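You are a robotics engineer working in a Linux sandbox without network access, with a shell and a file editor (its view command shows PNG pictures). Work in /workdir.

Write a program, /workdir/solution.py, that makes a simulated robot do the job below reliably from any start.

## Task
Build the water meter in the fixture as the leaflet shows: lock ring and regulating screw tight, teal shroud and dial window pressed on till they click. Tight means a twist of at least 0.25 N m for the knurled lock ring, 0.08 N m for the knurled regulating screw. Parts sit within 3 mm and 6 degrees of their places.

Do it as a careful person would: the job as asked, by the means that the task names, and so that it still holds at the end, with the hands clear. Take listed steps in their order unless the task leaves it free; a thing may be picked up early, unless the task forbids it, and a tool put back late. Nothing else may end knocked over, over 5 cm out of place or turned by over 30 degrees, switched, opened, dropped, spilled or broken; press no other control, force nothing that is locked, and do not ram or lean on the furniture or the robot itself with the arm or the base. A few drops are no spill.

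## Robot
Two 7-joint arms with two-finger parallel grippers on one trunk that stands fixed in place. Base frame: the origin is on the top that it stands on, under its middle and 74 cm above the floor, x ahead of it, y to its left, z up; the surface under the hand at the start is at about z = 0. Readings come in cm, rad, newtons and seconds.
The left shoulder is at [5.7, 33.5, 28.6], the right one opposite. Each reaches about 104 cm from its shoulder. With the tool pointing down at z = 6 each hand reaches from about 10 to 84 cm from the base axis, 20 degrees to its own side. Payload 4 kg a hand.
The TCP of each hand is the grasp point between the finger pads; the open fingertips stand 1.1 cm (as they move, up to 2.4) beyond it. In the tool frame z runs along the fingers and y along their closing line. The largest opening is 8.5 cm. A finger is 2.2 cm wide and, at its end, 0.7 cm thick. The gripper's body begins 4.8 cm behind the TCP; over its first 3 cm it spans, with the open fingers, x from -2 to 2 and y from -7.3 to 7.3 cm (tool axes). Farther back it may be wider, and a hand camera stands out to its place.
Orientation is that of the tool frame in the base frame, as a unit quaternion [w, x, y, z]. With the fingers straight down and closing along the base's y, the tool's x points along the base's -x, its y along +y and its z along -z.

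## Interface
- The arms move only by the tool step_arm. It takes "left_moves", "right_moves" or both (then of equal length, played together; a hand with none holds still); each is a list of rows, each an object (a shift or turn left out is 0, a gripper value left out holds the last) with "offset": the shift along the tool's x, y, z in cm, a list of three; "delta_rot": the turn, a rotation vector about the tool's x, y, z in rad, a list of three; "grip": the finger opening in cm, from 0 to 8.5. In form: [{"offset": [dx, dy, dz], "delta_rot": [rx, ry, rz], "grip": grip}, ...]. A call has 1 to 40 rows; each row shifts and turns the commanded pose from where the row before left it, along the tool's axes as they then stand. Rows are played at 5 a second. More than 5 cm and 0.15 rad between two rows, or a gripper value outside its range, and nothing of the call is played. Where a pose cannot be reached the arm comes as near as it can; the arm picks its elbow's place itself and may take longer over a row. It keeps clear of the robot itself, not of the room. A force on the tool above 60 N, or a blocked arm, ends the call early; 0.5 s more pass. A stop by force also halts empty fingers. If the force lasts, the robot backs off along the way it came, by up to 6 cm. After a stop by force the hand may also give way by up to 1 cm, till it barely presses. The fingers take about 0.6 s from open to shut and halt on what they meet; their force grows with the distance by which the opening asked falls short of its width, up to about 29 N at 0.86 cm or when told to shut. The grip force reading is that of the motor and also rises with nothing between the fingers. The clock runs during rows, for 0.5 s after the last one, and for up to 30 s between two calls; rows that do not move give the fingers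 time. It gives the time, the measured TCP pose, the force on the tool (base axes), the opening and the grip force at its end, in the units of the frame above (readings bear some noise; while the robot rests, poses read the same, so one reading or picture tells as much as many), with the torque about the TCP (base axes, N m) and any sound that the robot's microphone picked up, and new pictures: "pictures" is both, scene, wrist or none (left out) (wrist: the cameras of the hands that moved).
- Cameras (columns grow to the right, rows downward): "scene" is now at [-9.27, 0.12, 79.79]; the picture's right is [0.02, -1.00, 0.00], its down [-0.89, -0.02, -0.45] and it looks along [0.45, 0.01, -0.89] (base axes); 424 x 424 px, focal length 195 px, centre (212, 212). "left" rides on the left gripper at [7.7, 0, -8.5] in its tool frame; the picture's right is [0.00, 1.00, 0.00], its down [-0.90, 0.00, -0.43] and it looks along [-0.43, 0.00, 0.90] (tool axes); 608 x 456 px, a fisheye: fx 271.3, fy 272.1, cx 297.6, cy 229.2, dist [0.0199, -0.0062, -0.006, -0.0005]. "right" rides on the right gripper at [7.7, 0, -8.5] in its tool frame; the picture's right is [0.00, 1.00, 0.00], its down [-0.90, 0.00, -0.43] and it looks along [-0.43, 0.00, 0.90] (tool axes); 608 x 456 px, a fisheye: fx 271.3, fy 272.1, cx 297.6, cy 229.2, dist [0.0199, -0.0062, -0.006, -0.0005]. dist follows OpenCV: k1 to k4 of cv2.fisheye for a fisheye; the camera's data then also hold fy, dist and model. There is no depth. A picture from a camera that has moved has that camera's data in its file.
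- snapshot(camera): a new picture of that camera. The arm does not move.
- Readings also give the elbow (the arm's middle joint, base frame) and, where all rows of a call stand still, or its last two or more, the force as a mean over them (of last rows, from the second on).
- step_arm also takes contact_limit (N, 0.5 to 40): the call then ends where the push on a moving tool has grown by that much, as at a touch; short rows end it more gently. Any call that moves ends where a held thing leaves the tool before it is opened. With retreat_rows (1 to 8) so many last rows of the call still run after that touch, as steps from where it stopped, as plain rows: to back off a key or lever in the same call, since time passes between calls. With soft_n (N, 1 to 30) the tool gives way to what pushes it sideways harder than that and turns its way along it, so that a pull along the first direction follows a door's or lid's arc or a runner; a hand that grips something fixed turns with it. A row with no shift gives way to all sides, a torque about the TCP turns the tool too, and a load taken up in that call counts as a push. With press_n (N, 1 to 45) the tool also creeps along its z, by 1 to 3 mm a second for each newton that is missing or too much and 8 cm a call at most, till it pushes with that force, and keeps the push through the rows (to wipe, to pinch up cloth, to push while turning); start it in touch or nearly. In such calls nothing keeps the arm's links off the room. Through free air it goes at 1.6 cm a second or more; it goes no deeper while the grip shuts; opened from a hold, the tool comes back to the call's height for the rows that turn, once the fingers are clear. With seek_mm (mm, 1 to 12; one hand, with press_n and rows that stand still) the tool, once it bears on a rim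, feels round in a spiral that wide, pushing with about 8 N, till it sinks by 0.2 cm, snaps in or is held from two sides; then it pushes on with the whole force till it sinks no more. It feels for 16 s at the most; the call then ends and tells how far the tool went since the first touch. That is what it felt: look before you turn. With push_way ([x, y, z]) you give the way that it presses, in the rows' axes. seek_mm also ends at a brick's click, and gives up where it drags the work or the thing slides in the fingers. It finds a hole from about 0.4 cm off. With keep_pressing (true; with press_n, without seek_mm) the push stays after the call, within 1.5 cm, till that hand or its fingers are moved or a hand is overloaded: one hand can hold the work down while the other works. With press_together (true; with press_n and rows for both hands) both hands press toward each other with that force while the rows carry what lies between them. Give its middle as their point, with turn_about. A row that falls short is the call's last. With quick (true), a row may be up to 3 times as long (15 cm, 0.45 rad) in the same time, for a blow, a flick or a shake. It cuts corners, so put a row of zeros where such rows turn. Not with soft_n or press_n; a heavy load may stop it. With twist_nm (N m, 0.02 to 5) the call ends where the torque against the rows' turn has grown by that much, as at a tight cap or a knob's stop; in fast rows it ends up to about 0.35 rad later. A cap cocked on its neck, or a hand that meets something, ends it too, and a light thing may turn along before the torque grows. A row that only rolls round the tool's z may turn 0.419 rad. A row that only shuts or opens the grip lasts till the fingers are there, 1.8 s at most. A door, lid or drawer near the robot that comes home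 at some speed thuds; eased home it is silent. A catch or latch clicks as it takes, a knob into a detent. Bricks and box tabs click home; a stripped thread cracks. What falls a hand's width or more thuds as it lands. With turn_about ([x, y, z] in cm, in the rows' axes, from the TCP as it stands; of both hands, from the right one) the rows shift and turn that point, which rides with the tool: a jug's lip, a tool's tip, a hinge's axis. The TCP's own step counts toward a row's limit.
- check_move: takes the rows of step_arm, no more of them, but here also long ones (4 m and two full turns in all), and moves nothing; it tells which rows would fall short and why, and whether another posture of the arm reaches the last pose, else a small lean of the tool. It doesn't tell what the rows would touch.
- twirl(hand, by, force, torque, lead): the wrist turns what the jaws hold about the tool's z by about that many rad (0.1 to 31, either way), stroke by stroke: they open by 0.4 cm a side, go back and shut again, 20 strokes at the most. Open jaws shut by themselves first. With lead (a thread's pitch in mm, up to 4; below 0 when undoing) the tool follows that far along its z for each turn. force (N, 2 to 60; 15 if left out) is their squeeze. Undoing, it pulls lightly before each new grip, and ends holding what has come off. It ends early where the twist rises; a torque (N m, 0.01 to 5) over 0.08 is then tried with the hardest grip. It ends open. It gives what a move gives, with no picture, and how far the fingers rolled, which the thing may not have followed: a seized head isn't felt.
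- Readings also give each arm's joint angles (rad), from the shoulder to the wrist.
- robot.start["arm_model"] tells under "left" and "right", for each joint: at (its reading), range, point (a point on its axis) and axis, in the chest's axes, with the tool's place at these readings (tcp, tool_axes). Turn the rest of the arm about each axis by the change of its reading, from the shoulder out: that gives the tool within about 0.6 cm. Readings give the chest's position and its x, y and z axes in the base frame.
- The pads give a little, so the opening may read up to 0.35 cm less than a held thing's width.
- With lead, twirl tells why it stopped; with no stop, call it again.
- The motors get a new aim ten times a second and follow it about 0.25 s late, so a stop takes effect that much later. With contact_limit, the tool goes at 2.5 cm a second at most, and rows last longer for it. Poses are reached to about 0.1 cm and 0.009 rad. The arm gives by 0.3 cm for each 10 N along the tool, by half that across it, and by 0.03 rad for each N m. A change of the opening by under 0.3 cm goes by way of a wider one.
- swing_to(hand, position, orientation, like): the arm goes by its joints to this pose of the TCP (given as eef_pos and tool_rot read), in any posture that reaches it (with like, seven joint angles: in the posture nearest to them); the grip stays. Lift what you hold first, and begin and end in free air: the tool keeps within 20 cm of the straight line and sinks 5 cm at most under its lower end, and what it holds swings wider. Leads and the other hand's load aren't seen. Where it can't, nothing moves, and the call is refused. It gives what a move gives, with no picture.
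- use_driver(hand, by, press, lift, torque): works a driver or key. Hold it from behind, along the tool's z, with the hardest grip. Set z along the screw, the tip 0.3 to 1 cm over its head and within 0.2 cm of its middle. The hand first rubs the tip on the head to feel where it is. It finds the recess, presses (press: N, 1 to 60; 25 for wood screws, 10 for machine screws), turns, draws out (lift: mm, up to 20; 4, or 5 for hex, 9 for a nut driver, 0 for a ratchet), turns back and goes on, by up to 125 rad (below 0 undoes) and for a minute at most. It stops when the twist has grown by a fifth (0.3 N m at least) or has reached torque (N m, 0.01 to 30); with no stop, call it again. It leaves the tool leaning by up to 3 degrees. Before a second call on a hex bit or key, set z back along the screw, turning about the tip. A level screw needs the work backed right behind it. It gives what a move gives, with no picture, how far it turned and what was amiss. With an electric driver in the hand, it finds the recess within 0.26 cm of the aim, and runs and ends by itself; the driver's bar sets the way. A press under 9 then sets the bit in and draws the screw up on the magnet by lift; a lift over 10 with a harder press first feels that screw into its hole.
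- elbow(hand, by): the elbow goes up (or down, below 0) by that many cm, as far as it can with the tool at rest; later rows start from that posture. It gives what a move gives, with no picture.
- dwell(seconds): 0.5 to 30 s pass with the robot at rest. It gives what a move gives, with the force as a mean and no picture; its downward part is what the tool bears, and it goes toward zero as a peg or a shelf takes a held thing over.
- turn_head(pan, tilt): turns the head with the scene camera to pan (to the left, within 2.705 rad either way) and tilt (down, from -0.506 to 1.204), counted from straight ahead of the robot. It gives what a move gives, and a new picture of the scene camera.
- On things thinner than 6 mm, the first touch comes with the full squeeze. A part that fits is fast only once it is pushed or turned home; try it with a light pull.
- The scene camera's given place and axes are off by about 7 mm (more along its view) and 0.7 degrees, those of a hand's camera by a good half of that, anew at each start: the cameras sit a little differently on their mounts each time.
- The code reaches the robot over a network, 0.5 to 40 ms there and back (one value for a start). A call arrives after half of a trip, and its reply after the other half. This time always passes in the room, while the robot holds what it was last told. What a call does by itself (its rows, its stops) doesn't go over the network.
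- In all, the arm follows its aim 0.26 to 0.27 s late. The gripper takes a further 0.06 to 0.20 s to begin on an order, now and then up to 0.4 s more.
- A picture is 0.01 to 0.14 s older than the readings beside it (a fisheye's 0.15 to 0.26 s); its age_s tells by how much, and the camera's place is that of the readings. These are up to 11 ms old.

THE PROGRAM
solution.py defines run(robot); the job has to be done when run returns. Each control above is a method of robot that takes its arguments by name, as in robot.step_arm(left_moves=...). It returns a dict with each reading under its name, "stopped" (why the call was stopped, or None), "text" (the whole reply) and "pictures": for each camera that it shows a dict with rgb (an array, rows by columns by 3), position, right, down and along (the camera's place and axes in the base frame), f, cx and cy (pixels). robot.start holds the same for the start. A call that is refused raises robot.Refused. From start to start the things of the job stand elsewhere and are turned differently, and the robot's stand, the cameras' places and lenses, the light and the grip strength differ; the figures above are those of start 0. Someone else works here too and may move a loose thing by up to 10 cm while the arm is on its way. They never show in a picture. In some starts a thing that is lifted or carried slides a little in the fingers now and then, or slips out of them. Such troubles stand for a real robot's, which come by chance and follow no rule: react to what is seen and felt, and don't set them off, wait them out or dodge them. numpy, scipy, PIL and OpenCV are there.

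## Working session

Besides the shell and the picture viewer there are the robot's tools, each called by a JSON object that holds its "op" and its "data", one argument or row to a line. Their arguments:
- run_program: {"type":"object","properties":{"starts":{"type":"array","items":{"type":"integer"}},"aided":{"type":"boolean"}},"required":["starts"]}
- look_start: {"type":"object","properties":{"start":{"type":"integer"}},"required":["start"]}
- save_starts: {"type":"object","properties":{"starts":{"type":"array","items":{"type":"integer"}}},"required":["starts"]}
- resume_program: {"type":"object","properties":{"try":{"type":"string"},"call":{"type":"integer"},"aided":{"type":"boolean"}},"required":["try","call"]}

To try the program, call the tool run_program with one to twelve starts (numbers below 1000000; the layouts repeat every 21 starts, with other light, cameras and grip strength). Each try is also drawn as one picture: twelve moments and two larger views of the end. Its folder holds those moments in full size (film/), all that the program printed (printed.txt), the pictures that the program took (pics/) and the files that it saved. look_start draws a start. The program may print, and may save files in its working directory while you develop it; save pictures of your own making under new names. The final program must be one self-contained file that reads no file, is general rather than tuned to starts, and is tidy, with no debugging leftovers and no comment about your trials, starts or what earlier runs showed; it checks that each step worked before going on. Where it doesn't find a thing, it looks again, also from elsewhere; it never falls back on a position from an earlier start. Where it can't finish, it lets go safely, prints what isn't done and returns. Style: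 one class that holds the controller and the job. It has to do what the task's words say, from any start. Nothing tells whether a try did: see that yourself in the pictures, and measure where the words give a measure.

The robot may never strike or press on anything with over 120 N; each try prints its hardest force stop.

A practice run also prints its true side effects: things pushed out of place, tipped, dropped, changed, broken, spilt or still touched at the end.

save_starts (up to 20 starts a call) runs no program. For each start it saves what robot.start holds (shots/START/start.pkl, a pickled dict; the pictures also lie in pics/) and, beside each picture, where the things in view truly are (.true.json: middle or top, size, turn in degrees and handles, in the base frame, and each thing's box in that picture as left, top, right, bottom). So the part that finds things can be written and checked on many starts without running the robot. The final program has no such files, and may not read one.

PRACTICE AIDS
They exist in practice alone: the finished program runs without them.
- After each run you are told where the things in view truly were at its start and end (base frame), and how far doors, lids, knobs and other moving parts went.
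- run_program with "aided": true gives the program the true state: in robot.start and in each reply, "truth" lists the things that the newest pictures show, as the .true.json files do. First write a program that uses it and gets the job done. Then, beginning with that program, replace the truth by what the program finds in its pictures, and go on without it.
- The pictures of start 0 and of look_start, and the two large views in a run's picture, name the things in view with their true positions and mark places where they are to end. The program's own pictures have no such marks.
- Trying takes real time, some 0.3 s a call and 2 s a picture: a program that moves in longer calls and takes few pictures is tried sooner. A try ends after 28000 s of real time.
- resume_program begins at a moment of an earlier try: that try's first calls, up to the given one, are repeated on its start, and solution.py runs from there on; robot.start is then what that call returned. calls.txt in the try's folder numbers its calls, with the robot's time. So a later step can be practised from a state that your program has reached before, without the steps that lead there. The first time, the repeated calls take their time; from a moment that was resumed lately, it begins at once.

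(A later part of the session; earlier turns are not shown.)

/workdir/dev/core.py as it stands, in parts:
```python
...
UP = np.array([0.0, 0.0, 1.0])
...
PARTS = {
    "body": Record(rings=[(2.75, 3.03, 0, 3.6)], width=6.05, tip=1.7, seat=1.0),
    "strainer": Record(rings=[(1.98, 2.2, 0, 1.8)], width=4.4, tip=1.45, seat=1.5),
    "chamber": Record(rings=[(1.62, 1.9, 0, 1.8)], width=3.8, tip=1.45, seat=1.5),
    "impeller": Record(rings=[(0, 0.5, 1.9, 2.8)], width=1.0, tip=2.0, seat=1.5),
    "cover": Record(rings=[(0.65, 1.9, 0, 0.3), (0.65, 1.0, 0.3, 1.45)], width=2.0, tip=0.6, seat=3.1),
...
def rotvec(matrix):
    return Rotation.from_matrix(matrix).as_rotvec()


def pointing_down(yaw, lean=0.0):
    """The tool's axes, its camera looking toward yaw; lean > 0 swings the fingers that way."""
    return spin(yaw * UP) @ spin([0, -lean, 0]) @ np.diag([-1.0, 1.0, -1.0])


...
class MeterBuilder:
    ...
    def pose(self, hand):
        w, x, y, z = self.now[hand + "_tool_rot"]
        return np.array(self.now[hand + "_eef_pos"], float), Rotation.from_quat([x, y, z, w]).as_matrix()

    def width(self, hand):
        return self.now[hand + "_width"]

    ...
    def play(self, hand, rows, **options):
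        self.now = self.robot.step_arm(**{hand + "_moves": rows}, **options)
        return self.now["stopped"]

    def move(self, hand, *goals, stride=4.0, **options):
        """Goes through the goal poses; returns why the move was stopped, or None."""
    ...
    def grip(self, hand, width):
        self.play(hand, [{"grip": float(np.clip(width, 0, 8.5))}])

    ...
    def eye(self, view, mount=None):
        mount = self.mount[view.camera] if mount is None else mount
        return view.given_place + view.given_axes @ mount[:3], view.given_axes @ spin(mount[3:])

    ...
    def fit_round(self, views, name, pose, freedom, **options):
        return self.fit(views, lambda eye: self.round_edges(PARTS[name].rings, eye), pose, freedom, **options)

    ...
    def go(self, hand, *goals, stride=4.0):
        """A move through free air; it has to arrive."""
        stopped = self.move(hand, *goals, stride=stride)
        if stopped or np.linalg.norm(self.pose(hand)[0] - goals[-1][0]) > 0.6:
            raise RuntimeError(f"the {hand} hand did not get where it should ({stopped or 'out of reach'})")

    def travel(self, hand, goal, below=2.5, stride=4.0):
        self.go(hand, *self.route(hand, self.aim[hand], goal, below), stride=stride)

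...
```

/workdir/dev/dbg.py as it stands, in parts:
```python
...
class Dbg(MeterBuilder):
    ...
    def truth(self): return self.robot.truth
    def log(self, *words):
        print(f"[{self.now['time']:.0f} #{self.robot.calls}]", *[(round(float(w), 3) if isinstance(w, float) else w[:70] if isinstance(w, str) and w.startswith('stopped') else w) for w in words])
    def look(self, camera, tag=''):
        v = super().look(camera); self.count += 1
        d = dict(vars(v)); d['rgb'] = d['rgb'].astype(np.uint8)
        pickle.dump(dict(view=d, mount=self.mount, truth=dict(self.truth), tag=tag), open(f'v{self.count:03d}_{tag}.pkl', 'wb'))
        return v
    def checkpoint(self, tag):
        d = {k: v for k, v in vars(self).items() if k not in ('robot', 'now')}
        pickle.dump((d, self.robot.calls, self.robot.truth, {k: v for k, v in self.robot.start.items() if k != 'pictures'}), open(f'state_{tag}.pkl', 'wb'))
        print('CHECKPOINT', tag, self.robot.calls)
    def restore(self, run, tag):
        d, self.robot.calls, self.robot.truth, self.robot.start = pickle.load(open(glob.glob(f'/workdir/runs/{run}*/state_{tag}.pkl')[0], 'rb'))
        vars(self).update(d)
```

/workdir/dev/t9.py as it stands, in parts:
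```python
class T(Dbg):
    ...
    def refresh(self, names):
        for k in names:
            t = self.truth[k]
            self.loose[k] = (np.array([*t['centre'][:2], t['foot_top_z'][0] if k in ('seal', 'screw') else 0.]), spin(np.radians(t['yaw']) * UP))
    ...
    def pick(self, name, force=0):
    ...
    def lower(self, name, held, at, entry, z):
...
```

{"op": "resume_program", "data": {
  "try": "017_start0",
  "call": 808,
  "aided": true
}}

```text
start 0: the program crashed; ended at 1021 s after 2 calls; force stops 0; side effects: none; picture: runs/018_start0/film.png
truly, at the start (base frame, cm): brass meter body middle [22.0, 31.8, 1.8], turned -113.0 degrees; blue strainer ring middle [35.0, 18.9, 0.9], turned -53.0 degrees; black measuring chamber middle [34.9, 26.6, 0.9], turned -83.0 degrees; white impeller middle [35.3, 34.0, 1.4], turned -101.0 degrees; orange chamber cover middle [42.7, 17.8, 0.7], turned -93.0 degrees; red seal ring middle [41.9, 33.7, 1.0], turned -99.0 degrees; brass sealing plate middle [19.2, -11.2, 0.7], turned -78.0 degrees; steel shield ring middle [22.2, -22.2, 0.5], turned -79.0 degrees; dial register middle [37.7, -4.0, 1.6], turned -96.0 degrees; knurled lock ring middle [33.4, -31.2, 1.1], turned -78.0 degrees; teal shroud middle [30.9, -12.1, 1.4], turned -93.0 degrees; white dial window middle [49.2, -12.0, 0.7], turned -64.0 degrees; knurled regulating screw middle [42.0, -24.0, 1.8], turned -90.0 degrees; leaflet middle [57.7, 18.2, 13.3], turned -91.0 degrees
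truly, at the end (base frame, cm): brass meter body middle [27.5, 4.9, 2.8], turned -90.0 degrees; dial register middle [27.5, 4.8, 6.8], turned -61.0 degrees; knurled lock ring middle [27.5, 4.9, 5.0], turned -34.0 degrees; teal shroud middle [27.5, 4.9, 7.5], turned -60.0 degrees; white dial window middle [27.5, 4.9, 9.2], turned -16.0 degrees; knurled regulating screw middle [35.7, -12.1, 0.8], turned -56.0 degrees; leaflet middle [57.7, 18.2, 13.3], turned -91.0 degrees
[1021 #810] move right [27.43 11.   12.78] miss [  6.86 -15.91  -2.1 ] [ -0.17  -0.56 -94.68] F [-0.2, 0.0, 0.0] None
Traceback (most recent call last):
  File "solution.py", line 610, in run
    p = b.aim[hand][0]; b.grip(hand, 2.6); b.go(hand, (p + 6 * UP, b.aim[hand][1]), stride=1)
                                           ~~~~^^^^^^^^^^^^^^^^^^^^^^^^^^^^^^^^^^^^^^^^^^^^^^
  File "solution.py", line 428, in go
    raise RuntimeError(f"the {hand} hand did not get where it should ({stopped or 'out of reach'})")
RuntimeError: the right hand did not get where it should (out of reach)
```

```bash
cd /workdir; grep -v "move.*None$\|trim" $(ls -d runs/* | tail -1)/printed.txt | cut -c1-330 | head -50
```

```text
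Traceback (most recent call last):
  File "solution.py", line 610, in run
    p = b.aim[hand][0]; b.grip(hand, 2.6); b.go(hand, (p + 6 * UP, b.aim[hand][1]), stride=1)
                                           ~~~~^^^^^^^^^^^^^^^^^^^^^^^^^^^^^^^^^^^^^^^^^^^^^^
  File "solution.py", line 428, in go
    raise RuntimeError(f"the {hand} hand did not get where it should ({stopped or 'out of reach'})")
RuntimeError: the right hand did not get where it should (out of reach)
```

```bash
cd /workdir; ls runs/018_start0 runs/018_start0/film; sed -n 640,665p runs/018_start0/calls.txt; sed -n 1,30p runs/017_start0/calls.txt; grep "#65[0-9]" runs/017_start0/printed.txt | cut -c1-200
```

```text
runs/018_start0:
calls.txt
film
film.png
pics
printed.txt
solution.py

runs/018_start0/film:
00_782s.png
01_824s.png
02_824s.png
03_868s.png
04_868s.png
05_915s.png
06_915s.png
07_963s.png
08_963s.png
09_1017s.png
10_1017s.png
11_1021s.png
640 796.1 s step_arm
641 796.9 s step_arm
642 797.6 s step_arm
643 800.6 s step_arm
644 802.5 s step_arm
645 803.8 s step_arm
646 807.1 s step_arm
647 808.1 s dwell
648 808.2 s snapshot
649 809.6 s step_arm
650 810.7 s step_arm
651 811.9 s step_arm
652 813.0 s step_arm
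653 814.0 s dwell
654 814.0 s snapshot
655 815.2 s step_arm
656 818.5 s step_arm
657 820.0 s step_arm
658 821.1 s dwell
659 821.1 s snapshot
660 821.9 s step_arm
661 823.0 s step_arm
662 823.8 s step_arm
663 824.5 s step_arm
664 825.3 s step_arm
665 829.0 s step_arm
1 3.8 s step_arm
2 7.2 s step_arm
3 8.2 s dwell
4 8.2 s snapshot
5 10.8 s step_arm
6 11.8 s dwell
7 11.8 s snapshot
8 13.6 s step_arm
9 14.6 s dwell
10 14.6 s snapshot
11 17.4 s step_arm
12 18.4 s dwell
13 18.4 s snapshot
14 21.2 s step_arm
15 22.2 s dwell
16 22.3 s snapshot
17 27.9 s step_arm
18 33.7 s step_arm
19 34.7 s dwell
20 34.8 s snapshot
21 37.4 s step_arm
22 38.4 s dwell
23 38.4 s snapshot
24 40.2 s step_arm
25 41.2 s dwell
26 41.2 s snapshot
27 44.0 s step_arm
28 45.0 s dwell
29 45.0 s snapshot
30 47.8 s step_arm
[811 #650] move right [ 42.04 -23.99   4.72] miss [-0.09 -0.03  0.1 ] [ 0.1   0.39 -0.22] F [-0.1, 0.5, 0.3] None
[812 #651] move right [ 42.04 -23.99   4.12] miss [-0.03 -0.02 -0.06] [ 0.25  0.14 -0.47] F [-0.1, -0.5, 0.0] None
[812 #651] trim 0 [-0.03 -0.02 -0.06]
[815 #655] move right [ 42.01 -24.01   5.55] miss [-0.01 -0.08 -0.01] [ 0.25  0.14 -0.47] F [-0.5, 0.2, 0.1] None
[820 #656] move right [27.52 10.9  15.15] miss [-0.08  0.06 -0.1 ] [ 0.42 -0.14  0.  ] F [0.1, -0.7, 0.4] None
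[822 #657] move right [27.52 10.9  10.15] miss [ 0.   -0.2   0.06] [-0.28 -0.28  0.  ] F [0.2, -1.6, 0.3] None
```

View /workdir/runs/018_start0/film.png

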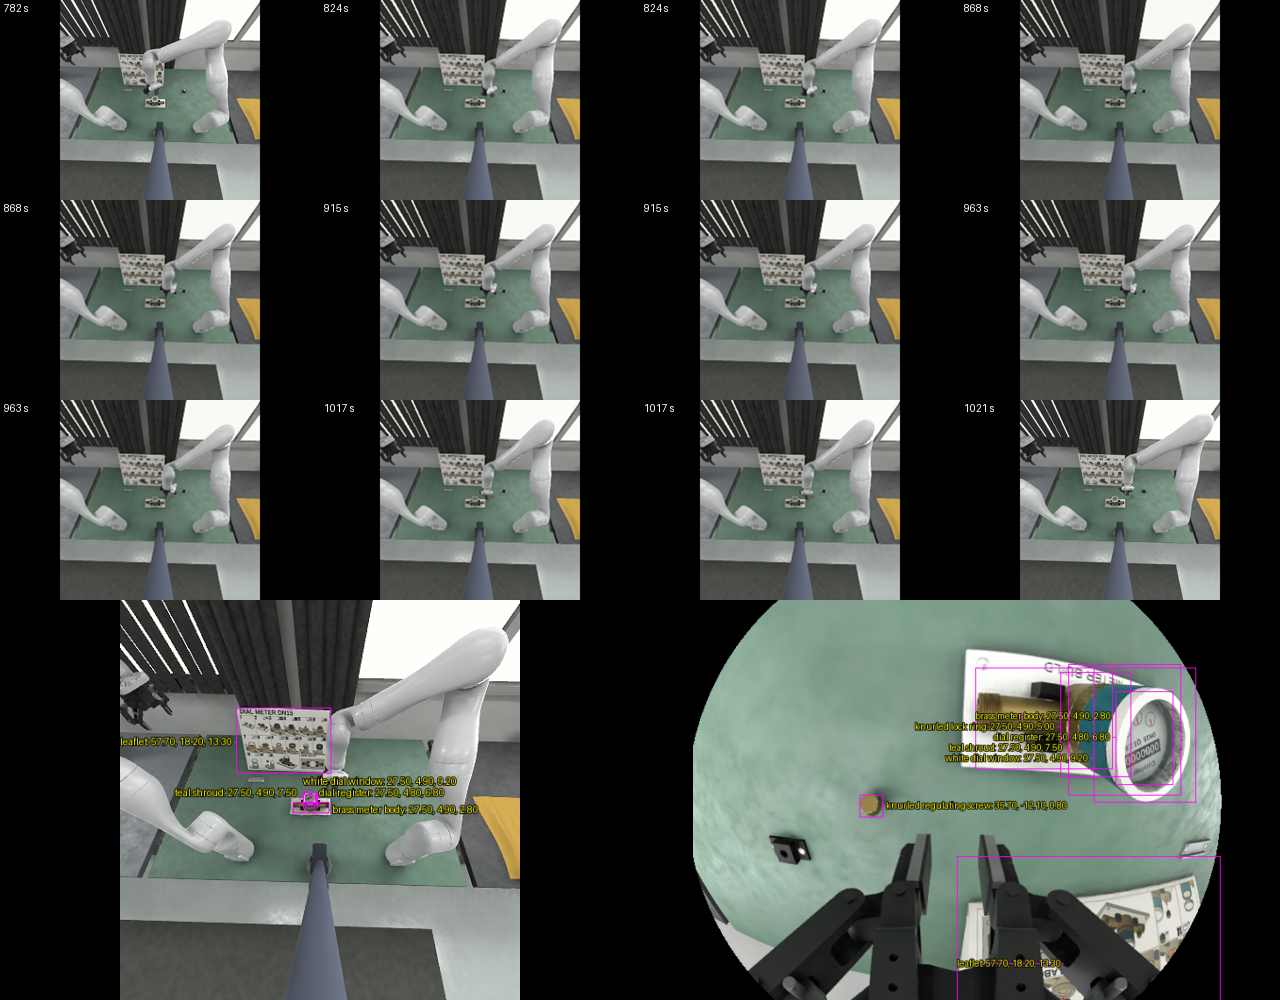

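{"op": "resume_program", "data": {
  "try": "017_start0",
  "call": 807,
  "aided": true
}}

```text
start 0: the program crashed; ended at 1021 s after 2 calls; force stops 0; side effects: none; picture: runs/019_start0/film.png
truly, at the start (base frame, cm): brass meter body middle [22.0, 31.8, 1.8], turned -113.0 degrees; blue strainer ring middle [35.0, 18.9, 0.9], turned -53.0 degrees; black measuring chamber middle [34.9, 26.6, 0.9], turned -83.0 degrees; white impeller middle [35.3, 34.0, 1.4], turned -101.0 degrees; orange chamber cover middle [42.7, 17.8, 0.7], turned -93.0 degrees; red seal ring middle [41.9, 33.7, 1.0], turned -99.0 degrees; brass sealing plate middle [19.2, -11.2, 0.7], turned -78.0 degrees; steel shield ring middle [22.2, -22.2, 0.5], turned -79.0 degrees; dial register middle [37.7, -4.0, 1.6], turned -96.0 degrees; knurled lock ring middle [33.4, -31.2, 1.1], turned -78.0 degrees; teal shroud middle [30.9, -12.1, 1.4], turned -93.0 degrees; white dial window middle [49.2, -12.0, 0.7], turned -64.0 degrees; knurled regulating screw middle [42.0, -24.0, 1.8], turned -90.0 degrees; leaflet middle [57.7, 18.2, 13.3], turned -91.0 degrees
truly, at the end (base frame, cm): brass meter body middle [27.5, 4.9, 2.8], turned -90.0 degrees; dial register middle [27.5, 4.8, 6.8], turned -61.0 degrees; knurled lock ring middle [27.5, 4.9, 5.0], turned -34.0 degrees; teal shroud middle [27.5, 4.9, 7.5], turned -60.0 degrees; white dial window middle [27.5, 4.9, 9.2], turned -16.0 degrees; knurled regulating screw middle [34.7, -8.1, 0.9], turned 47.0 degrees; leaflet middle [57.7, 18.2, 13.3], turned -91.0 degrees
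[1021 #810] move right [27.43 11.   12.78] miss [  5.71 -12.89  -1.24] [  0.     0.   -77.44] F [0.3, 1.1, -1.0] None
Traceback (most recent call last):
  File "solution.py", line 610, in run
    p = b.aim[hand][0]; b.grip(hand, 2.6); b.go(hand, (p + 6 * UP, b.aim[hand][1]), stride=1)
                                           ~~~~^^^^^^^^^^^^^^^^^^^^^^^^^^^^^^^^^^^^^^^^^^^^^^
  File "solution.py", line 428, in go
    raise RuntimeError(f"the {hand} hand did not get where it should ({stopped or 'out of reach'})")
RuntimeError: the right hand did not get where it should (out of reach)
```

```bash
cd /workdir; grep -v "move.*None$\|trim" $(ls -d runs/* | tail -1)/printed.txt | cut -c1-330 | head -50
```

```text
Traceback (most recent call last):
  File "solution.py", line 610, in run
    p = b.aim[hand][0]; b.grip(hand, 2.6); b.go(hand, (p + 6 * UP, b.aim[hand][1]), stride=1)
                                           ~~~~^^^^^^^^^^^^^^^^^^^^^^^^^^^^^^^^^^^^^^^^^^^^^^
  File "solution.py", line 428, in go
    raise RuntimeError(f"the {hand} hand did not get where it should ({stopped or 'out of reach'})")
RuntimeError: the right hand did not get where it should (out of reach)
```

```bash
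cd /workdir; cat > dev/r6.py <<'EOF'
PARTS['boss'] = Record(rings=[(0.48, 0.85, 3.6, 4.3)], radius=0.85)
def run(robot):
    b = T(robot); b.restore('016', 'window'); name = 'screw'
    for k in range(3):
        h = b.pick(name); hand, off = h[0], h[3]
        spot = np.array([27.5, 11.0, 0]); yaw = -np.pi / 2; R2 = pointing_down(yaw)
        def at(z): return (spot + z * UP - R2 @ off, R2)
        try:
            b.travel(hand, at(12), below=off[2]); b.go(hand, at(6), stride=1.5); break
        except RuntimeError as e:
            b.look(hand, 'lost'); print('LOST', b.truth['screw']); b.refresh(['screw'])
    v = b.look(hand, 'screw_hover')
    q, s = b.fit_round([v], 'boss', (spot, np.eye(3)), (.3, .3, 0, 0, 0, 0), reaches=(6, 4, 2.5, 1.5)); print('boss', q[0], s); spot = q[0]
    b.lower(name, h, at, 4.45, 3.8)
    b.checkpoint('screwdown')
    b.grip(hand, 2.4); b.go(hand, (b.aim[hand][0], pointing_down(yaw + 0.6)))
    for i in range(40):
        t = b.now['time']; y0 = rotvec(b.pose(hand)[1] @ pointing_down(0).T)[2]
        b.now = b.robot.twirl(hand=hand, by=1.2, force=25, torque=0.13, lead=1.0); r = b.now; b.aim[hand] = b.pose(hand)
        if i % 4 == 0 or r['stopped']: b.robot.snapshot(camera=hand)
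        b.log('twirl', r['time'] - t, y0, rotvec(b.pose(hand)[1] @ pointing_down(0).T)[2], b.pose(hand)[0], b.width(hand), r['stopped'], b.truth['screw']['yaw'], b.truth['screw']['foot_top_z'])
        b.go(hand, (b.aim[hand][0], pointing_down(yaw + 0.6)))
        if r['stopped']: break
    b.checkpoint('tight')
    b.grip(hand, 0)
    for i in range(16):
        b.play(hand, [{'delta_rot': [0, 0, 0.015]}]); r = b.robot.dwell(seconds=1.0)
        b.robot.snapshot(camera=hand)
        print('  roll', i, b.now[hand + '_wrist_torque'], r[hand + '_wrist_torque'], r[hand + '_force'], b.truth['screw']['yaw'], b.truth['body']['yaw'], rotvec(b.pose(hand)[1] @ pointing_down(0).T)[2].round(3))
    print(r['text'])
EOF
cat dev/core.py dev/dbg.py dev/t9.py dev/r6.py > solution.py
```

```text
(no output)
```

{"op": "resume_program", "data": {
  "try": "016_start0",
  "call": 628,
  "aided": true
}}

```text
start 0: the program ran to its end; ended at 1093 s after 133 calls; force stops 0; side effects: dm screw is still touched; picture: runs/020_start0/film.png
truly, at the start (base frame, cm): brass meter body middle [22.0, 31.8, 1.8], turned -113.0 degrees; blue strainer ring middle [35.0, 18.9, 0.9], turned -53.0 degrees; black measuring chamber middle [34.9, 26.6, 0.9], turned -83.0 degrees; white impeller middle [35.3, 34.0, 1.4], turned -101.0 degrees; orange chamber cover middle [42.7, 17.8, 0.7], turned -93.0 degrees; red seal ring middle [41.9, 33.7, 1.0], turned -99.0 degrees; brass sealing plate middle [19.2, -11.2, 0.7], turned -78.0 degrees; steel shield ring middle [22.2, -22.2, 0.5], turned -79.0 degrees; dial register middle [37.7, -4.0, 1.6], turned -96.0 degrees; knurled lock ring middle [33.4, -31.2, 1.1], turned -78.0 degrees; teal shroud middle [30.9, -12.1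, 1.4], turned -93.0 degrees; white dial window middle [49.2, -12.0, 0.7], turned -64.0 degrees; knurled regulating screw middle [42.0, -24.0, 1.8], turned -90.0 degrees; leaflet middle [57.7, 18.2, 13.3], turned -91.0 degrees
truly, at the end (base frame, cm): brass meter body middle [27.5, 5.1, 2.8], turned -91.0 degrees; dial register middle [27.5, 5.2, 6.8], turned -62.0 degrees; knurled lock ring middle [27.5, 5.1, 5.0], turned -36.0 degrees; teal shroud middle [27.5, 5.1, 7.5], turned -62.0 degrees; white dial window middle [27.5, 5.2, 9.2], turned -18.0 degrees; knurled regulating screw middle [27.6, 11.2, 4.6], turned -7.0 degrees; leaflet middle [57.7, 18.2, 13.3], turned -91.0 degrees
[ 0.18 -0.09 -0.57] F [0.1, 0.3, -0.6] None
   >> 710 twirl ['fingers rolled: 0.017', 'strokes: 2']
[1054 #711] twirl 11.8 -0.977 -1.114 [27.63 11.19  7.26] 2.55 the twist at the wrist rose to the torque asked for -6.0 [3.7, 5.4]
[1056 #712] move right [27.63 11.19  7.26] miss [ 0.01 -0.01  0.02] [ 0.18 -0.09  0.32] F [1.3, -0.4, 0.3] None
CHECKPOINT tight 712
  roll 0 [-0.07, -0.01, 0.16] [0.0, 0.01, 0.11] [0.5, -0.1, -0.1] -7.0 -91.0 -0.978
  roll 1 [-0.06, 0.0, 0.09] [0.01, -0.08, 0.1] [3.0, 0.0, -0.2] -7.0 -91.0 -0.999
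  roll 2 [0.05, -0.05, 0.1] [0.02, 0.05, 0.01] [-1.3, 1.9, -0.3] -7.0 -90.0 -1.012
  roll 3 [0.0, 0.01, 0.1] [-0.05, 0.06, 0.01] [1.0, 0.8, 1.0] -7.0 -90.0 -1.022
  roll 4 [0.01, 0.0, 0.11] [0.04, -0.05, 0.09] [0.0, 0.3, -0.6] -7.0 -90.0 -1.04
  roll 5 [0.0, 0.02, 0.12] [-0.05, -0.02, 0.03] [-0.6, 0.0, 0.5] -7.0 -90.0 -1.056
  roll 6 [-0.01, 0.03, 0.12] [-0.05, -0.01, 0.05] [1.1, -0.5, 0.2] -7.0 -91.0 -1.068
  roll 7 [0.02, 0.04, 0.13] [0.04, 0.01, 0.08] [0.4, 0.4, 0.5] -7.0 -91.0 -1.084
  roll 8 [0.0, 0.01, 0.12] [-0.02, 0.06, 0.09] [-0.4, 0.4, 0.2] -7.0 -91.0 -1.098
  roll 9 [-0.05, 0.03, 0.15] [0.02, -0.02, 0.11] [-0.1, 1.4, -0.2] -7.0 -91.0 -1.113
  roll 10 [0.0, 0.0, 0.1] [-0.02, -0.01, 0.09] [-0.2, -0.8, -0.1] -7.0 -91.0 -1.127
  roll 11 [-0.04, 0.03, 0.15] [-0.01, 0.01, 0.1] [-0.3, 0.6, 0.2] -7.0 -91.0 -1.141
  roll 12 [0.01, 0.02, 0.16] [0.02, 0.07, 0.12] [-0.1, -0.6, -0.4] -7.0 -91.0 -1.153
  roll 13 [0.03, -0.02, 0.12] [-0.01, 0.04, 0.11] [0.9, -0.7, -0.9] -7.0 -91.0 -1.172
  roll 14 [-0.05, -0.02, 0.19] [-0.03, 0.06, 0.08] [0.7, 0.4, -0.2] -7.0 -91.0 -1.184
  roll 15 [0.0, 0.03, 0.18] [0.01, 0.01, 0.15] [-0.6, 0.9, 0.3] -7.0 -91.0 -1.203
time: 1093.2
left_eef_pos: [45.4, 60.38, 34.27]
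left_tool_rot: [0.002, -0.522, 0.853, -0.001]
left_force: [0.7, -0.6, -0.4]
left_mean force: [-0.1, -0.04, 0.21]
left_wrist_torque: [-0.03, 0.03, 0.02]
left_width: 8.52
left_grasp_force: 0.0
left_joint angles: [-1.059, 0.513, -0.799, 1.213, 0.358, 1.552, 2.365]
left_elbow: [15.2, 51.2, 65.78]
right_eef_pos: [27.6, 11.11, 7.29]
right_tool_rot: [0.001, 0.566, 0.825, 0.001]
right_force: [-0.6, 0.9, 0.3]
right_mean force: [0.1, 0.55, 0.1]
right_wrist_torque: [0.01, 0.01, 0.15]
right_width: 1.67
right_grasp_force: 28.9
right_joint angles: [0.831, 0.759, -0.456, 1.655, 0.426, 0.827, 0.468]
right_elbow: [25.53, -12.19, 59.55]
chest position: [0.0, -0.01, 28.57]
chest axes: [[1.0, 0.0, 0.0], [0.0, 1.0, 0.0], [0.0, 0.0, 1.0]]
head pan, tilt: [0.017, 1.1]
```

```bash
cd /workdir; grep -v "move.*None$\|trim\|^left\|^right\|^chest" $(ls -d runs/* | tail -1)/printed.txt | cut -c1-230 | head -120
```

```text
screw [(0.0, 'right', -30, 0), (0.05, 'right', -15, 0), (0.05, 'right', -45, 0), (0.1, 'right', 0, 0)]
screw fit [ 42.04 -23.98   0.9 ] 0.5925925925925926 [42.0, -24.0, 1.8]
screw width 1.67 28.2 in hand [-0.15  0.02  3.25] 0.7647058823529411
boss [27.42 11.02  0.  ] 0.7380952380952381
[807 #649] move right [27.4  11.17  6.45] miss [0.03 0.02 1.11] [ 0.   -0.28  0.28] F [0.4, 0.5, 0.1] stopped in row 6 (right hand): the force on the tool changed by as muc
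screw part at [-0.04  6.14  4.31] tips 5.1434 [0.4, 0.5, 0.1]
[810 #651] move right [27.4  11.17  6.45] miss [ 0.02 -0.06  0.94] [0.   0.   0.28] F [0.0, 0.0, 0.3] stopped in row 8 (right hand): the force on the tool changed by as muc
screw part at [-0.06  6.06  4.14] tips 4.9734 [0.0, 0.0, 0.3]
CHECKPOINT screwdown 653
   >> 656 twirl ['fingers rolled: 1.204', 'strokes: 2']
[821 #657] twirl 6.9 -0.981 -2.181 [27.51 11.12  7.41] 2.59 None 140.0 [4.2, 5.9]
   >> 659 twirl ['fingers rolled: 1.204', 'strokes: 2']
[830 #659] twirl 7.2 -0.968 -2.165 [27.49 11.17  7.39] 2.59 None 72.0 [4.1, 5.8]
   >> 661 twirl ['fingers rolled: 1.204', 'strokes: 2']
[841 #661] twirl 7.8 -0.969 -2.174 [27.5  11.17  7.4 ] 2.58 None 3.0 [4.1, 5.8]
   >> 663 twirl ['fingers rolled: 1.204', 'strokes: 2']
[850 #663] twirl 7.3 -0.969 -2.172 [27.56 11.17  7.37] 2.54 None -66.0 [4.1, 5.8]
   >> 665 twirl ['fingers rolled: 1.204', 'strokes: 2']
[860 #666] twirl 7.3 -0.972 -2.172 [27.54 11.15  7.44] 2.54 None -135.0 [4.1, 5.8]
   >> 668 twirl ['fingers rolled: 1.204', 'strokes: 2']
[869 #668] twirl 7.3 -0.972 -2.174 [27.52 11.09  7.42] 2.54 None 156.0 [4.1, 5.8]
   >> 670 twirl ['fingers rolled: 1.204', 'strokes: 2']
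[879 #670] twirl 6.9 -0.968 -2.165 [27.48 11.09  7.42] 2.54 None 87.0 [4.0, 5.7]
   >> 672 twirl ['fingers rolled: 1.204', 'strokes: 2']
[888 #672] twirl 7.0 -0.977 -2.172 [27.58 11.09  7.37] 2.54 None 19.0 [4.0, 5.7]
   >> 674 twirl ['fingers rolled: 1.204', 'strokes: 2']
[898 #675] twirl 7.3 -0.972 -2.172 [27.5  11.1   7.36] 2.54 None -50.0 [4.0, 5.7]
   >> 677 twirl ['fingers rolled: 1.204', 'strokes: 2']
[907 #677] twirl 7.2 -0.972 -2.172 [27.52 11.09  7.35] 2.52 None -118.0 [4.0, 5.7]
   >> 679 twirl ['fingers rolled: 1.204', 'strokes: 2']
[916 #679] twirl 6.9 -0.969 -2.174 [27.54 11.1   7.43] 2.58 None 173.0 [4.0, 5.7]
   >> 681 twirl ['fingers rolled: 1.204', 'strokes: 2']
[926 #681] twirl 7.2 -0.963 -2.168 [27.56 11.11  7.47] 2.58 None 105.0 [3.9, 5.6]
   >> 683 twirl ['fingers rolled: 1.204', 'strokes: 2']
[936 #684] twirl 7.2 -0.977 -2.172 [27.57 11.13  7.48] 2.58 None 37.0 [3.9, 5.6]
   >> 686 twirl ['fingers rolled: 1.204', 'strokes: 2']
[945 #686] twirl 6.9 -0.972 -2.172 [27.55 11.12  7.47] 2.58 None -32.0 [3.9, 5.6]
   >> 688 twirl ['fingers rolled: 1.204', 'strokes: 2']
[955 #688] twirl 7.2 -0.972 -2.172 [27.53 11.11  7.51] 2.58 None -101.0 [3.9, 5.6]
   >> 690 twirl ['fingers rolled: 1.204', 'strokes: 2']
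[964 #690] twirl 6.9 -0.972 -2.17 [27.5  11.1   7.49] 2.58 None -170.0 [3.9, 5.6]
   >> 692 twirl ['fingers rolled: 1.204', 'strokes: 2']
[973 #693] twirl 6.9 -0.969 -2.177 [27.52 11.11  7.48] 2.58 None 121.0 [3.8, 5.5]
   >> 695 twirl ['fingers rolled: 1.204', 'strokes: 2']
[983 #695] twirl 7.3 -0.969 -2.168 [27.5  11.08  7.44] 2.58 None 53.0 [3.8, 5.5]
   >> 697 twirl ['fingers rolled: 1.204', 'strokes: 2']
[992 #697] twirl 7.2 -0.968 -2.172 [27.56 11.19  7.43] 2.58 None -17.0 [3.8, 5.5]
   >> 699 twirl ['fingers rolled: 1.204', 'strokes: 2']
[1002 #699] twirl 7.2 -0.965 -2.172 [27.61 11.16  7.38] 2.54 None -86.0 [3.8, 5.5]
   >> 701 twirl ['fingers rolled: 1.204', 'strokes: 2']
[1012 #702] twirl 7.1 -0.968 -2.168 [27.59 11.19  7.35] 2.55 None -154.0 [3.8, 5.5]
   >> 704 twirl ['fingers rolled: 1.204', 'strokes: 2']
[1021 #704] twirl 7.3 -0.972 -2.174 [27.6  11.17  7.32] 2.55 None 136.0 [3.8, 5.5]
   >> 706 twirl ['fingers rolled: 1.204', 'strokes: 2']
[1031 #706] twirl 7.3 -0.972 -2.174 [27.62 11.19  7.31] 2.55 None 67.0 [3.7, 5.4]
   >> 708 twirl ['fingers rolled: 1.204', 'strokes: 2']
[1040 #708] twirl 7.3 -0.969 -2.165 [27.59 11.17  7.32] 2.55 None -1.0 [3.7, 5.4]
   >> 710 twirl ['fingers rolled: 0.017', 'strokes: 2']
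[1054 #711] twirl 11.8 -0.977 -1.114 [27.63 11.19  7.26] 2.55 the twist at the wrist rose to the torque asked for -6.0 [3.7, 5.4]
CHECKPOINT tight 712
  roll 0 [-0.07, -0.01, 0.16] [0.0, 0.01, 0.11] [0.5, -0.1, -0.1] -7.0 -91.0 -0.978
  roll 1 [-0.06, 0.0, 0.09] [0.01, -0.08, 0.1] [3.0, 0.0, -0.2] -7.0 -91.0 -0.999
  roll 2 [0.05, -0.05, 0.1] [0.02, 0.05, 0.01] [-1.3, 1.9, -0.3] -7.0 -90.0 -1.012
  roll 3 [0.0, 0.01, 0.1] [-0.05, 0.06, 0.01] [1.0, 0.8, 1.0] -7.0 -90.0 -1.022
  roll 4 [0.01, 0.0, 0.11] [0.04, -0.05, 0.09] [0.0, 0.3, -0.6] -7.0 -90.0 -1.04
  roll 5 [0.0, 0.02, 0.12] [-0.05, -0.02, 0.03] [-0.6, 0.0, 0.5] -7.0 -90.0 -1.056
  roll 6 [-0.01, 0.03, 0.12] [-0.05, -0.01, 0.05] [1.1, -0.5, 0.2] -7.0 -91.0 -1.068
  roll 7 [0.02, 0.04, 0.13] [0.04, 0.01, 0.08] [0.4, 0.4, 0.5] -7.0 -91.0 -1.084
  roll 8 [0.0, 0.01, 0.12] [-0.02, 0.06, 0.09] [-0.4, 0.4, 0.2] -7.0 -91.0 -1.098
  roll 9 [-0.05, 0.03, 0.15] [0.02, -0.02, 0.11] [-0.1, 1.4, -0.2] -7.0 -91.0 -1.113
  roll 10 [0.0, 0.0, 0.1] [-0.02, -0.01, 0.09] [-0.2, -0.8, -0.1] -7.0 -91.0 -1.127
  roll 11 [-0.04, 0.03, 0.15] [-0.01, 0.01, 0.1] [-0.3, 0.6, 0.2] -7.0 -91.0 -1.141
  roll 12 [0.01, 0.02, 0.16] [0.02, 0.07, 0.12] [-0.1, -0.6, -0.4] -7.0 -91.0 -1.153
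  roll 13 [0.03, -0.02, 0.12] [-0.01, 0.04, 0.11] [0.9, -0.7, -0.9] -7.0 -91.0 -1.172
  roll 14 [-0.05, -0.02, 0.19] [-0.03, 0.06, 0.08] [0.7, 0.4, -0.2] -7.0 -91.0 -1.184
  roll 15 [0.0, 0.03, 0.18] [0.01, 0.01, 0.15] [-0.6, 0.9, 0.3] -7.0 -91.0 -1.203
time: 1093.2
head pan, tilt: [0.017, 1.1]
```

```bash
cd /workdir; cat > dev/r7.py <<'EOF'
def run(robot):
    b = T(robot); b.restore('013', 'cal'); b.log = lambda *a: None; b.tower = 0
    for name in ('screw', 'shroud', 'lock', 'register', 'window', 'impeller', 'strainer', 'cover'):
        home = b.loose[name][0].copy(); legs = 0
        while legs < 10:
            h = b.pick(name); hand, off = h[0], h[3]; R = b.aim[hand][1]; lost = False
            s = 1 if hand == 'left' else -1
            while legs < 10:
                legs += 1
                goal = (np.array([45, -3., 12]) if legs % 2 else np.array([36, s * 40., 10])) if name not in ('impeller', 'strainer', 'cover') else (np.array([40, 8., 12]) if legs % 2 else np.array([32, 45., 10]))
                st = b.move(hand, (goal, R), stride=3)
                p, A = b.pose(hand); w = b.width(hand); b.look(hand, name); t = b.truth[name]
                print(' ', name, legs, f"t={b.now['time']:.0f}", 'rel', A.T @ (np.array(t['centre']) - p), 'tilt', t['tilt'], 'w', w, t['centre'] if st else '', t['foot_top_z'] if st else '', p if st else '', (st or '')[:60])
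                if st: lost = True; break
            if lost:
                b.grip(hand, 8.5); b.refresh([name])
                if t['tilt'] > 5: del b.loose[name]; break
            else:
                b.go(hand, (home * [1, 1, 0] + 10 * UP - R @ off * [1, 1, 0], R)); b.move(hand, (home + 0.1 * UP - R @ off, R), stride=0.5, contact_limit=5)
                b.grip(hand, PARTS[name].width + 1); b.move(hand, (b.aim[hand][0] + 8 * UP, R)); b.loose[name] = (home, np.eye(3))
EOF
cat dev/core.py dev/dbg.py dev/t9.py dev/r7.py > solution.py
```

```text
(no output)
```

{"op": "resume_program", "data": {
  "try": "013_start0",
  "call": 32,
  "aided": true
}}

```text
start 0: the program ran to its end; ended at 567 s after 385 calls; force stops 0; side effects: none; picture: runs/021_start0/film.png
truly, at the start (base frame, cm): brass meter body middle [22.0, 31.8, 1.8], turned -113.0 degrees; blue strainer ring middle [35.0, 18.9, 0.9], turned -53.0 degrees; black measuring chamber middle [34.9, 26.6, 0.9], turned -83.0 degrees; white impeller middle [35.3, 34.0, 1.4], turned -101.0 degrees; orange chamber cover middle [42.7, 17.8, 0.7], turned -93.0 degrees; red seal ring middle [41.9, 33.7, 1.0], turned -99.0 degrees; brass sealing plate middle [19.2, -11.2, 0.7], turned -78.0 degrees; steel shield ring middle [22.2, -22.2, 0.5], turned -79.0 degrees; dial register middle [37.7, -4.0, 1.6], turned -96.0 degrees; knurled lock ring middle [33.4, -31.2, 1.1], turned -78.0 degrees; teal shroud middle [30.9, -12.1, 1.4], turned -93.0 degrees; white dial window middle [49.2, -12.0, 0.7], turned -64.0 degrees; knurled regulating screw middle [42.0, -24.0, 1.8], turned -90.0 degrees; leaflet middle [57.7, 18.2, 13.3], turned -91.0 degrees
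truly, at the end (base frame, cm): brass meter body middle [22.0, 31.8, 1.8], turned -113.0 degrees; blue strainer ring middle [35.0, 18.8, 0.9], turned -54.0 degrees; black measuring chamber middle [34.9, 26.6, 0.9], turned -83.0 degrees; white impeller middle [35.4, 33.9, 1.4], turned -100.0 degrees; orange chamber cover middle [42.6, 17.9, 0.7], turned -91.0 degrees; red seal ring middle [41.9, 33.7, 1.0], turned -99.0 degrees; brass sealing plate middle [19.2, -11.2, 0.7], turned -78.0 degrees; steel shield ring middle [22.2, -22.2, 0.5], turned -79.0 degrees; dial register middle [37.7, -4.0, 1.6], turned -90.0 degrees; knurled lock ring middle [33.6, -31.3, 1.1], turned -78.0 degrees; teal shroud middle [30.8, -12.2, 1.4], turned -85.0 degrees; white dial window middle [49.0, -12.2, 0.7], turned -55.0 degrees; knurled regulating screw middle [42.0, -23.9, 1.8], turned -87.0 degrees; leaflet middle [57.7, 18.2, 13.3], turned -91.0 degrees
2 1.73] tilt 1 w 5.79    
impeller [(0.31, 'left', 49, 0), (0.34, 'left', 34, 0), (0.37, 'left', 64, 0), (0.39, 'left', 19, 0)]
impeller fit [35.28 33.97  0.  ] 0.8888888888888888 [35.3, 34.0, 1.4]
impeller width 1.0 28.8 in hand [0.   0.01 4.47] 0.8181818181818182
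  impeller 1 t=398 rel [-0.01 -0.04  2.93] tilt 1 w 1.0    
  impeller 2 t=402 rel [-0.05  0.02  2.97] tilt 1 w 1.0    
  impeller 3 t=407 rel [-0.03 -0.05  3.05] tilt 1 w 1.0    
  impeller 4 t=411 rel [-0.05 -0.03  2.99] tilt 1 w 1.0    
  impeller 5 t=415 rel [-0.06 -0.06  3.07] tilt 1 w 1.0    
  impeller 6 t=419 rel [-0.06  0.02  3.01] tilt 1 w 1.0    
  impeller 7 t=424 rel [-0.05  0.07  3.04] tilt 1 w 1.0    
  impeller 8 t=428 rel [-0.08 -0.07  3.01] tilt 1 w 1.0    
  impeller 9 t=432 rel [-0.08  0.05  3.06] tilt 1 w 1.0    
  impeller 10 t=436 rel [-0.02 -0.07  2.99] tilt 0 w 1.0    
strainer [(0.01, 'left', 22, 0), (0.04, 'left', 7, 0), (0.07, 'left', 37, 0), (0.09, 'left', -8, 0)]
strainer fit [34.96 18.94  0.  ] 0.9463087248322147 [35.0, 18.9, 0.9]
strainer width 4.33 28.5 in hand [ 0.02 -0.    3.71] 0.7463768115942029
  strainer 1 t=459 rel [0.01 0.06 2.86] tilt 0 w 4.33    
  strainer 2 t=463 rel [-0.03 -0.01  2.74] tilt 0 w 4.33    
  strainer 3 t=467 rel [-0.    0.05  2.79] tilt 0 w 4.33    
  strainer 4 t=471 rel [ 0.02 -0.02  2.8 ] tilt 0 w 4.33    
  strainer 5 t=475 rel [0.05 0.01 2.73] tilt 0 w 4.33    
  strainer 6 t=480 rel [ 0.1  -0.05  2.8 ] tilt 0 w 4.33    
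  strainer 7 t=484 rel [0.03 0.07 2.74] tilt 0 w 4.33    
  strainer 8 t=488 rel [ 0.05 -0.05  2.78] tilt 0 w 4.33    
  strainer 9 t=492 rel [ 0.   -0.04  2.76] tilt 0 w 4.33    
  strainer 10 t=496 rel [0.09 0.   2.79] tilt 0 w 4.33    
cover [(0.02, 'left', 27, 0), (0.03, 'left', 12, 0), (0.07, 'left', 42, 0), (0.08, 'left', -3, 0)]
cover fit [42.78 17.88  0.  ] 0.5833333333333334 [42.7, 17.8, 0.7]
cover width 1.89 28.7 in hand [-0.02  0.03  3.08] 0.425531914893617
  cover 1 t=520 rel [0.12 0.05 2.35] tilt 0 w 1.89    
  cover 2 t=524 rel [ 0.17 -0.02  2.28] tilt 0 w 1.89    
  cover 3 t=528 rel [0.04 0.06 2.38] tilt 0 w 1.89    
  cover 4 t=532 rel [0.19 0.05 2.42] tilt 0 w 1.89    
  cover 5 t=536 rel [ 0.04 -0.03  2.26] tilt 0 w 1.89    
  cover 6 t=541 rel [0.06 0.01 2.36] tilt 0 w 1.89    
  cover 7 t=545 rel [0.09 0.07 2.31] tilt 0 w 1.89    
  cover 8 t=549 rel [0.1  0.03 2.36] tilt 0 w 1.89    
  cover 9 t=554 rel [0.1  0.06 2.27] tilt 0 w 1.89    
  cover 10 t=558 rel [0.12 0.03 2.4 ] tilt 0 w 1.89
```

```bash
cd /workdir; grep -v " fit \| \[(" $(ls -d runs/* | tail -1)/printed.txt | cut -c1-200 | head -130
```

```text
screw width 1.68 28.8 in hand [-0.05 -0.04  3.27] 0.7105263157894737
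  screw 1 t=65 rel [-0.02  0.05  2.39] tilt 0 w 1.68    
  screw 2 t=70 rel [0.1  0.02 2.34] tilt 0 w 1.68    
  screw 3 t=74 rel [0.04 0.02 2.36] tilt 0 w 1.68    
  screw 4 t=78 rel [-0.03  0.07  2.33] tilt 0 w 1.68    
  screw 5 t=82 rel [ 0.07 -0.02  2.41] tilt 0 w 1.68    
  screw 6 t=86 rel [ 0.03 -0.01  2.45] tilt 0 w 1.68    
  screw 7 t=91 rel [ 0.11 -0.03  2.6 ] tilt 0 w 1.68    
  screw 8 t=95 rel [0.06 0.06 2.81] tilt 0 w 1.68    
  screw 9 t=99 rel [ 0.   -0.06  2.77] tilt 0 w 1.68    
  screw 10 t=104 rel [0.03 0.01 2.74] tilt 0 w 1.68    
shroud width 5.98 28.9 in hand [-0.04  0.    3.02] 0.6445783132530121
  shroud 1 t=127 rel [ 0.05 -0.02  1.57] tilt 0 w 5.98    
  shroud 2 t=131 rel [-0.01 -0.02  1.6 ] tilt 0 w 5.98    
  shroud 3 t=135 rel [ 0.03 -0.07  1.63] tilt 1 w 5.98    
  shroud 4 t=139 rel [0.07 0.   1.64] tilt 0 w 5.98    
  shroud 5 t=144 rel [0.08 0.   1.53] tilt 0 w 5.98    
  shroud 6 t=148 rel [-0.09  0.01  1.57] tilt 0 w 5.94    
  shroud 7 t=152 rel [0.04 0.01 1.54] tilt 0 w 5.94    
  shroud 8 t=156 rel [0.05 0.05 1.56] tilt 0 w 5.94    
  shroud 9 t=160 rel [ 0.05 -0.02  1.52] tilt 0 w 5.94    
  shroud 10 t=165 rel [ 0.05 -0.06  1.46] tilt 0 w 5.94    
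lock width 6.01 28.5 in hand [ 0.06 -0.    2.86] 0.572289156626506
  lock 1 t=188 rel [ 0.07 -0.08  1.86] tilt 0 w 6.01    
  lock 2 t=192 rel [ 0.08 -0.09  1.77] tilt 0 w 6.01    
  lock 3 t=197 rel [ 0.08 -0.    1.9 ] tilt 0 w 6.01    
  lock 4 t=201 rel [0.06 0.05 1.75] tilt 0 w 6.01    
  lock 5 t=205 rel [0.13 0.   1.77] tilt 0 w 6.01    
  lock 6 t=209 rel [0.15 0.01 1.79] tilt 0 w 6.01    
  lock 7 t=214 rel [0.15 0.03 1.69] tilt 0 w 6.01    
  lock 8 t=218 rel [0.11 0.01 1.77] tilt 0 w 6.01    
  lock 9 t=222 rel [ 0.13 -0.03  1.81] tilt 0 w 6.01    
  lock 10 t=226 rel [0.09 0.05 1.79] tilt 0 w 6.01    
register width 5.03 28.3 in hand [0.05 0.01 3.9 ] 0.36363636363636365
  register 1 t=250 rel [ 0.09 -0.04  2.34] tilt 0 w 5.03    
  register 2 t=255 rel [0.1  0.03 2.32] tilt 0 w 5.03    
  register 3 t=260 rel [ 0.04 -0.05  2.34] tilt 0 w 5.03    
  register 4 t=264 rel [-0.02 -0.02  2.28] tilt 0 w 5.03    
  register 5 t=268 rel [ 0.07 -0.12  2.3 ] tilt 0 w 5.03    
  register 6 t=273 rel [ 0.04 -0.03  2.33] tilt 0 w 5.03    
  register 7 t=278 rel [-0.05  0.    2.23] tilt 0 w 5.03    
  register 8 t=282 rel [-0.    0.03  2.18] tilt 0 w 5.03    
  register 9 t=286 rel [0.1  0.   2.25] tilt 0 w 5.03    
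  register 10 t=292 rel [0.11 0.04 2.27] tilt 0 w 5.03    
window width 5.77 28.5 in hand [-0.04  0.02  2.46] 0.6503067484662577
  window 1 t=315 rel [0.09 0.02 1.82] tilt 0 w 5.77    
  window 2 t=319 rel [0.08 0.05 1.78] tilt 0 w 5.77    
  window 3 t=323 rel [ 0.06 -0.01  1.73] tilt 0 w 5.77    
  window 4 t=328 rel [0.15 0.01 1.81] tilt 0 w 5.77    
  window 5 t=332 rel [0.02 0.01 1.72] tilt 0 w 5.77    
  window 6 t=336 rel [ 0.11 -0.01  1.79] tilt 0 w 5.77    
  window 7 t=340 rel [ 0.03 -0.06  1.72] tilt 0 w 5.77    
  window 8 t=345 rel [0.13 0.02 1.73] tilt 0 w 5.77    
  window 9 t=348 rel [-0.03  0.87 10.71] tilt 0 w 0.0 [41.5, -17.0, 0.7] [0.0, 1.3] [ 41.27 -17.83  11.41] stopped in row 10 (right hand): the held thing left the tool
window width 5.79 28.8 in hand [-0.06  0.03  2.39] 0.7195121951219512
  window 10 t=365 rel [0.06 0.02 1.73] tilt 1 w 5.79    
impeller width 1.0 28.8 in hand [0.   0.01 4.47] 0.8181818181818182
  impeller 1 t=398 rel [-0.01 -0.04  2.93] tilt 1 w 1.0    
  impeller 2 t=402 rel [-0.05  0.02  2.97] tilt 1 w 1.0    
  impeller 3 t=407 rel [-0.03 -0.05  3.05] tilt 1 w 1.0    
  impeller 4 t=411 rel [-0.05 -0.03  2.99] tilt 1 w 1.0    
  impeller 5 t=415 rel [-0.06 -0.06  3.07] tilt 1 w 1.0    
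  impeller 6 t=419 rel [-0.06  0.02  3.01] tilt 1 w 1.0    
  impeller 7 t=424 rel [-0.05  0.07  3.04] tilt 1 w 1.0    
  impeller 8 t=428 rel [-0.08 -0.07  3.01] tilt 1 w 1.0    
  impeller 9 t=432 rel [-0.08  0.05  3.06] tilt 1 w 1.0    
  impeller 10 t=436 rel [-0.02 -0.07  2.99] tilt 0 w 1.0    
strainer width 4.33 28.5 in hand [ 0.02 -0.    3.71] 0.7463768115942029
  strainer 1 t=459 rel [0.01 0.06 2.86] tilt 0 w 4.33    
  strainer 2 t=463 rel [-0.03 -0.01  2.74] tilt 0 w 4.33    
  strainer 3 t=467 rel [-0.    0.05  2.79] tilt 0 w 4.33    
  strainer 4 t=471 rel [ 0.02 -0.02  2.8 ] tilt 0 w 4.33    
  strainer 5 t=475 rel [0.05 0.01 2.73] tilt 0 w 4.33    
  strainer 6 t=480 rel [ 0.1  -0.05  2.8 ] tilt 0 w 4.33    
  strainer 7 t=484 rel [0.03 0.07 2.74] tilt 0 w 4.33    
  strainer 8 t=488 rel [ 0.05 -0.05  2.78] tilt 0 w 4.33    
  strainer 9 t=492 rel [ 0.   -0.04  2.76] tilt 0 w 4.33    
  strainer 10 t=496 rel [0.09 0.   2.79] tilt 0 w 4.33    
cover width 1.89 28.7 in hand [-0.02  0.03  3.08] 0.425531914893617
  cover 1 t=520 rel [0.12 0.05 2.35] tilt 0 w 1.89    
  cover 2 t=524 rel [ 0.17 -0.02  2.28] tilt 0 w 1.89    
  cover 3 t=528 rel [0.04 0.06 2.38] tilt 0 w 1.89    
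  cover 4 t=532 rel [0.19 0.05 2.42] tilt 0 w 1.89    
  cover 5 t=536 rel [ 0.04 -0.03  2.26] tilt 0 w 1.89    
  cover 6 t=541 rel [0.06 0.01 2.36] tilt 0 w 1.89    
  cover 7 t=545 rel [0.09 0.07 2.31] tilt 0 w 1.89    
  cover 8 t=549 rel [0.1  0.03 2.36] tilt 0 w 1.89    
  cover 9 t=554 rel [0.1  0.06 2.27] tilt 0 w 1.89    
  cover 10 t=558 rel [0.12 0.03 2.4 ] tilt 0 w 1.89    
```

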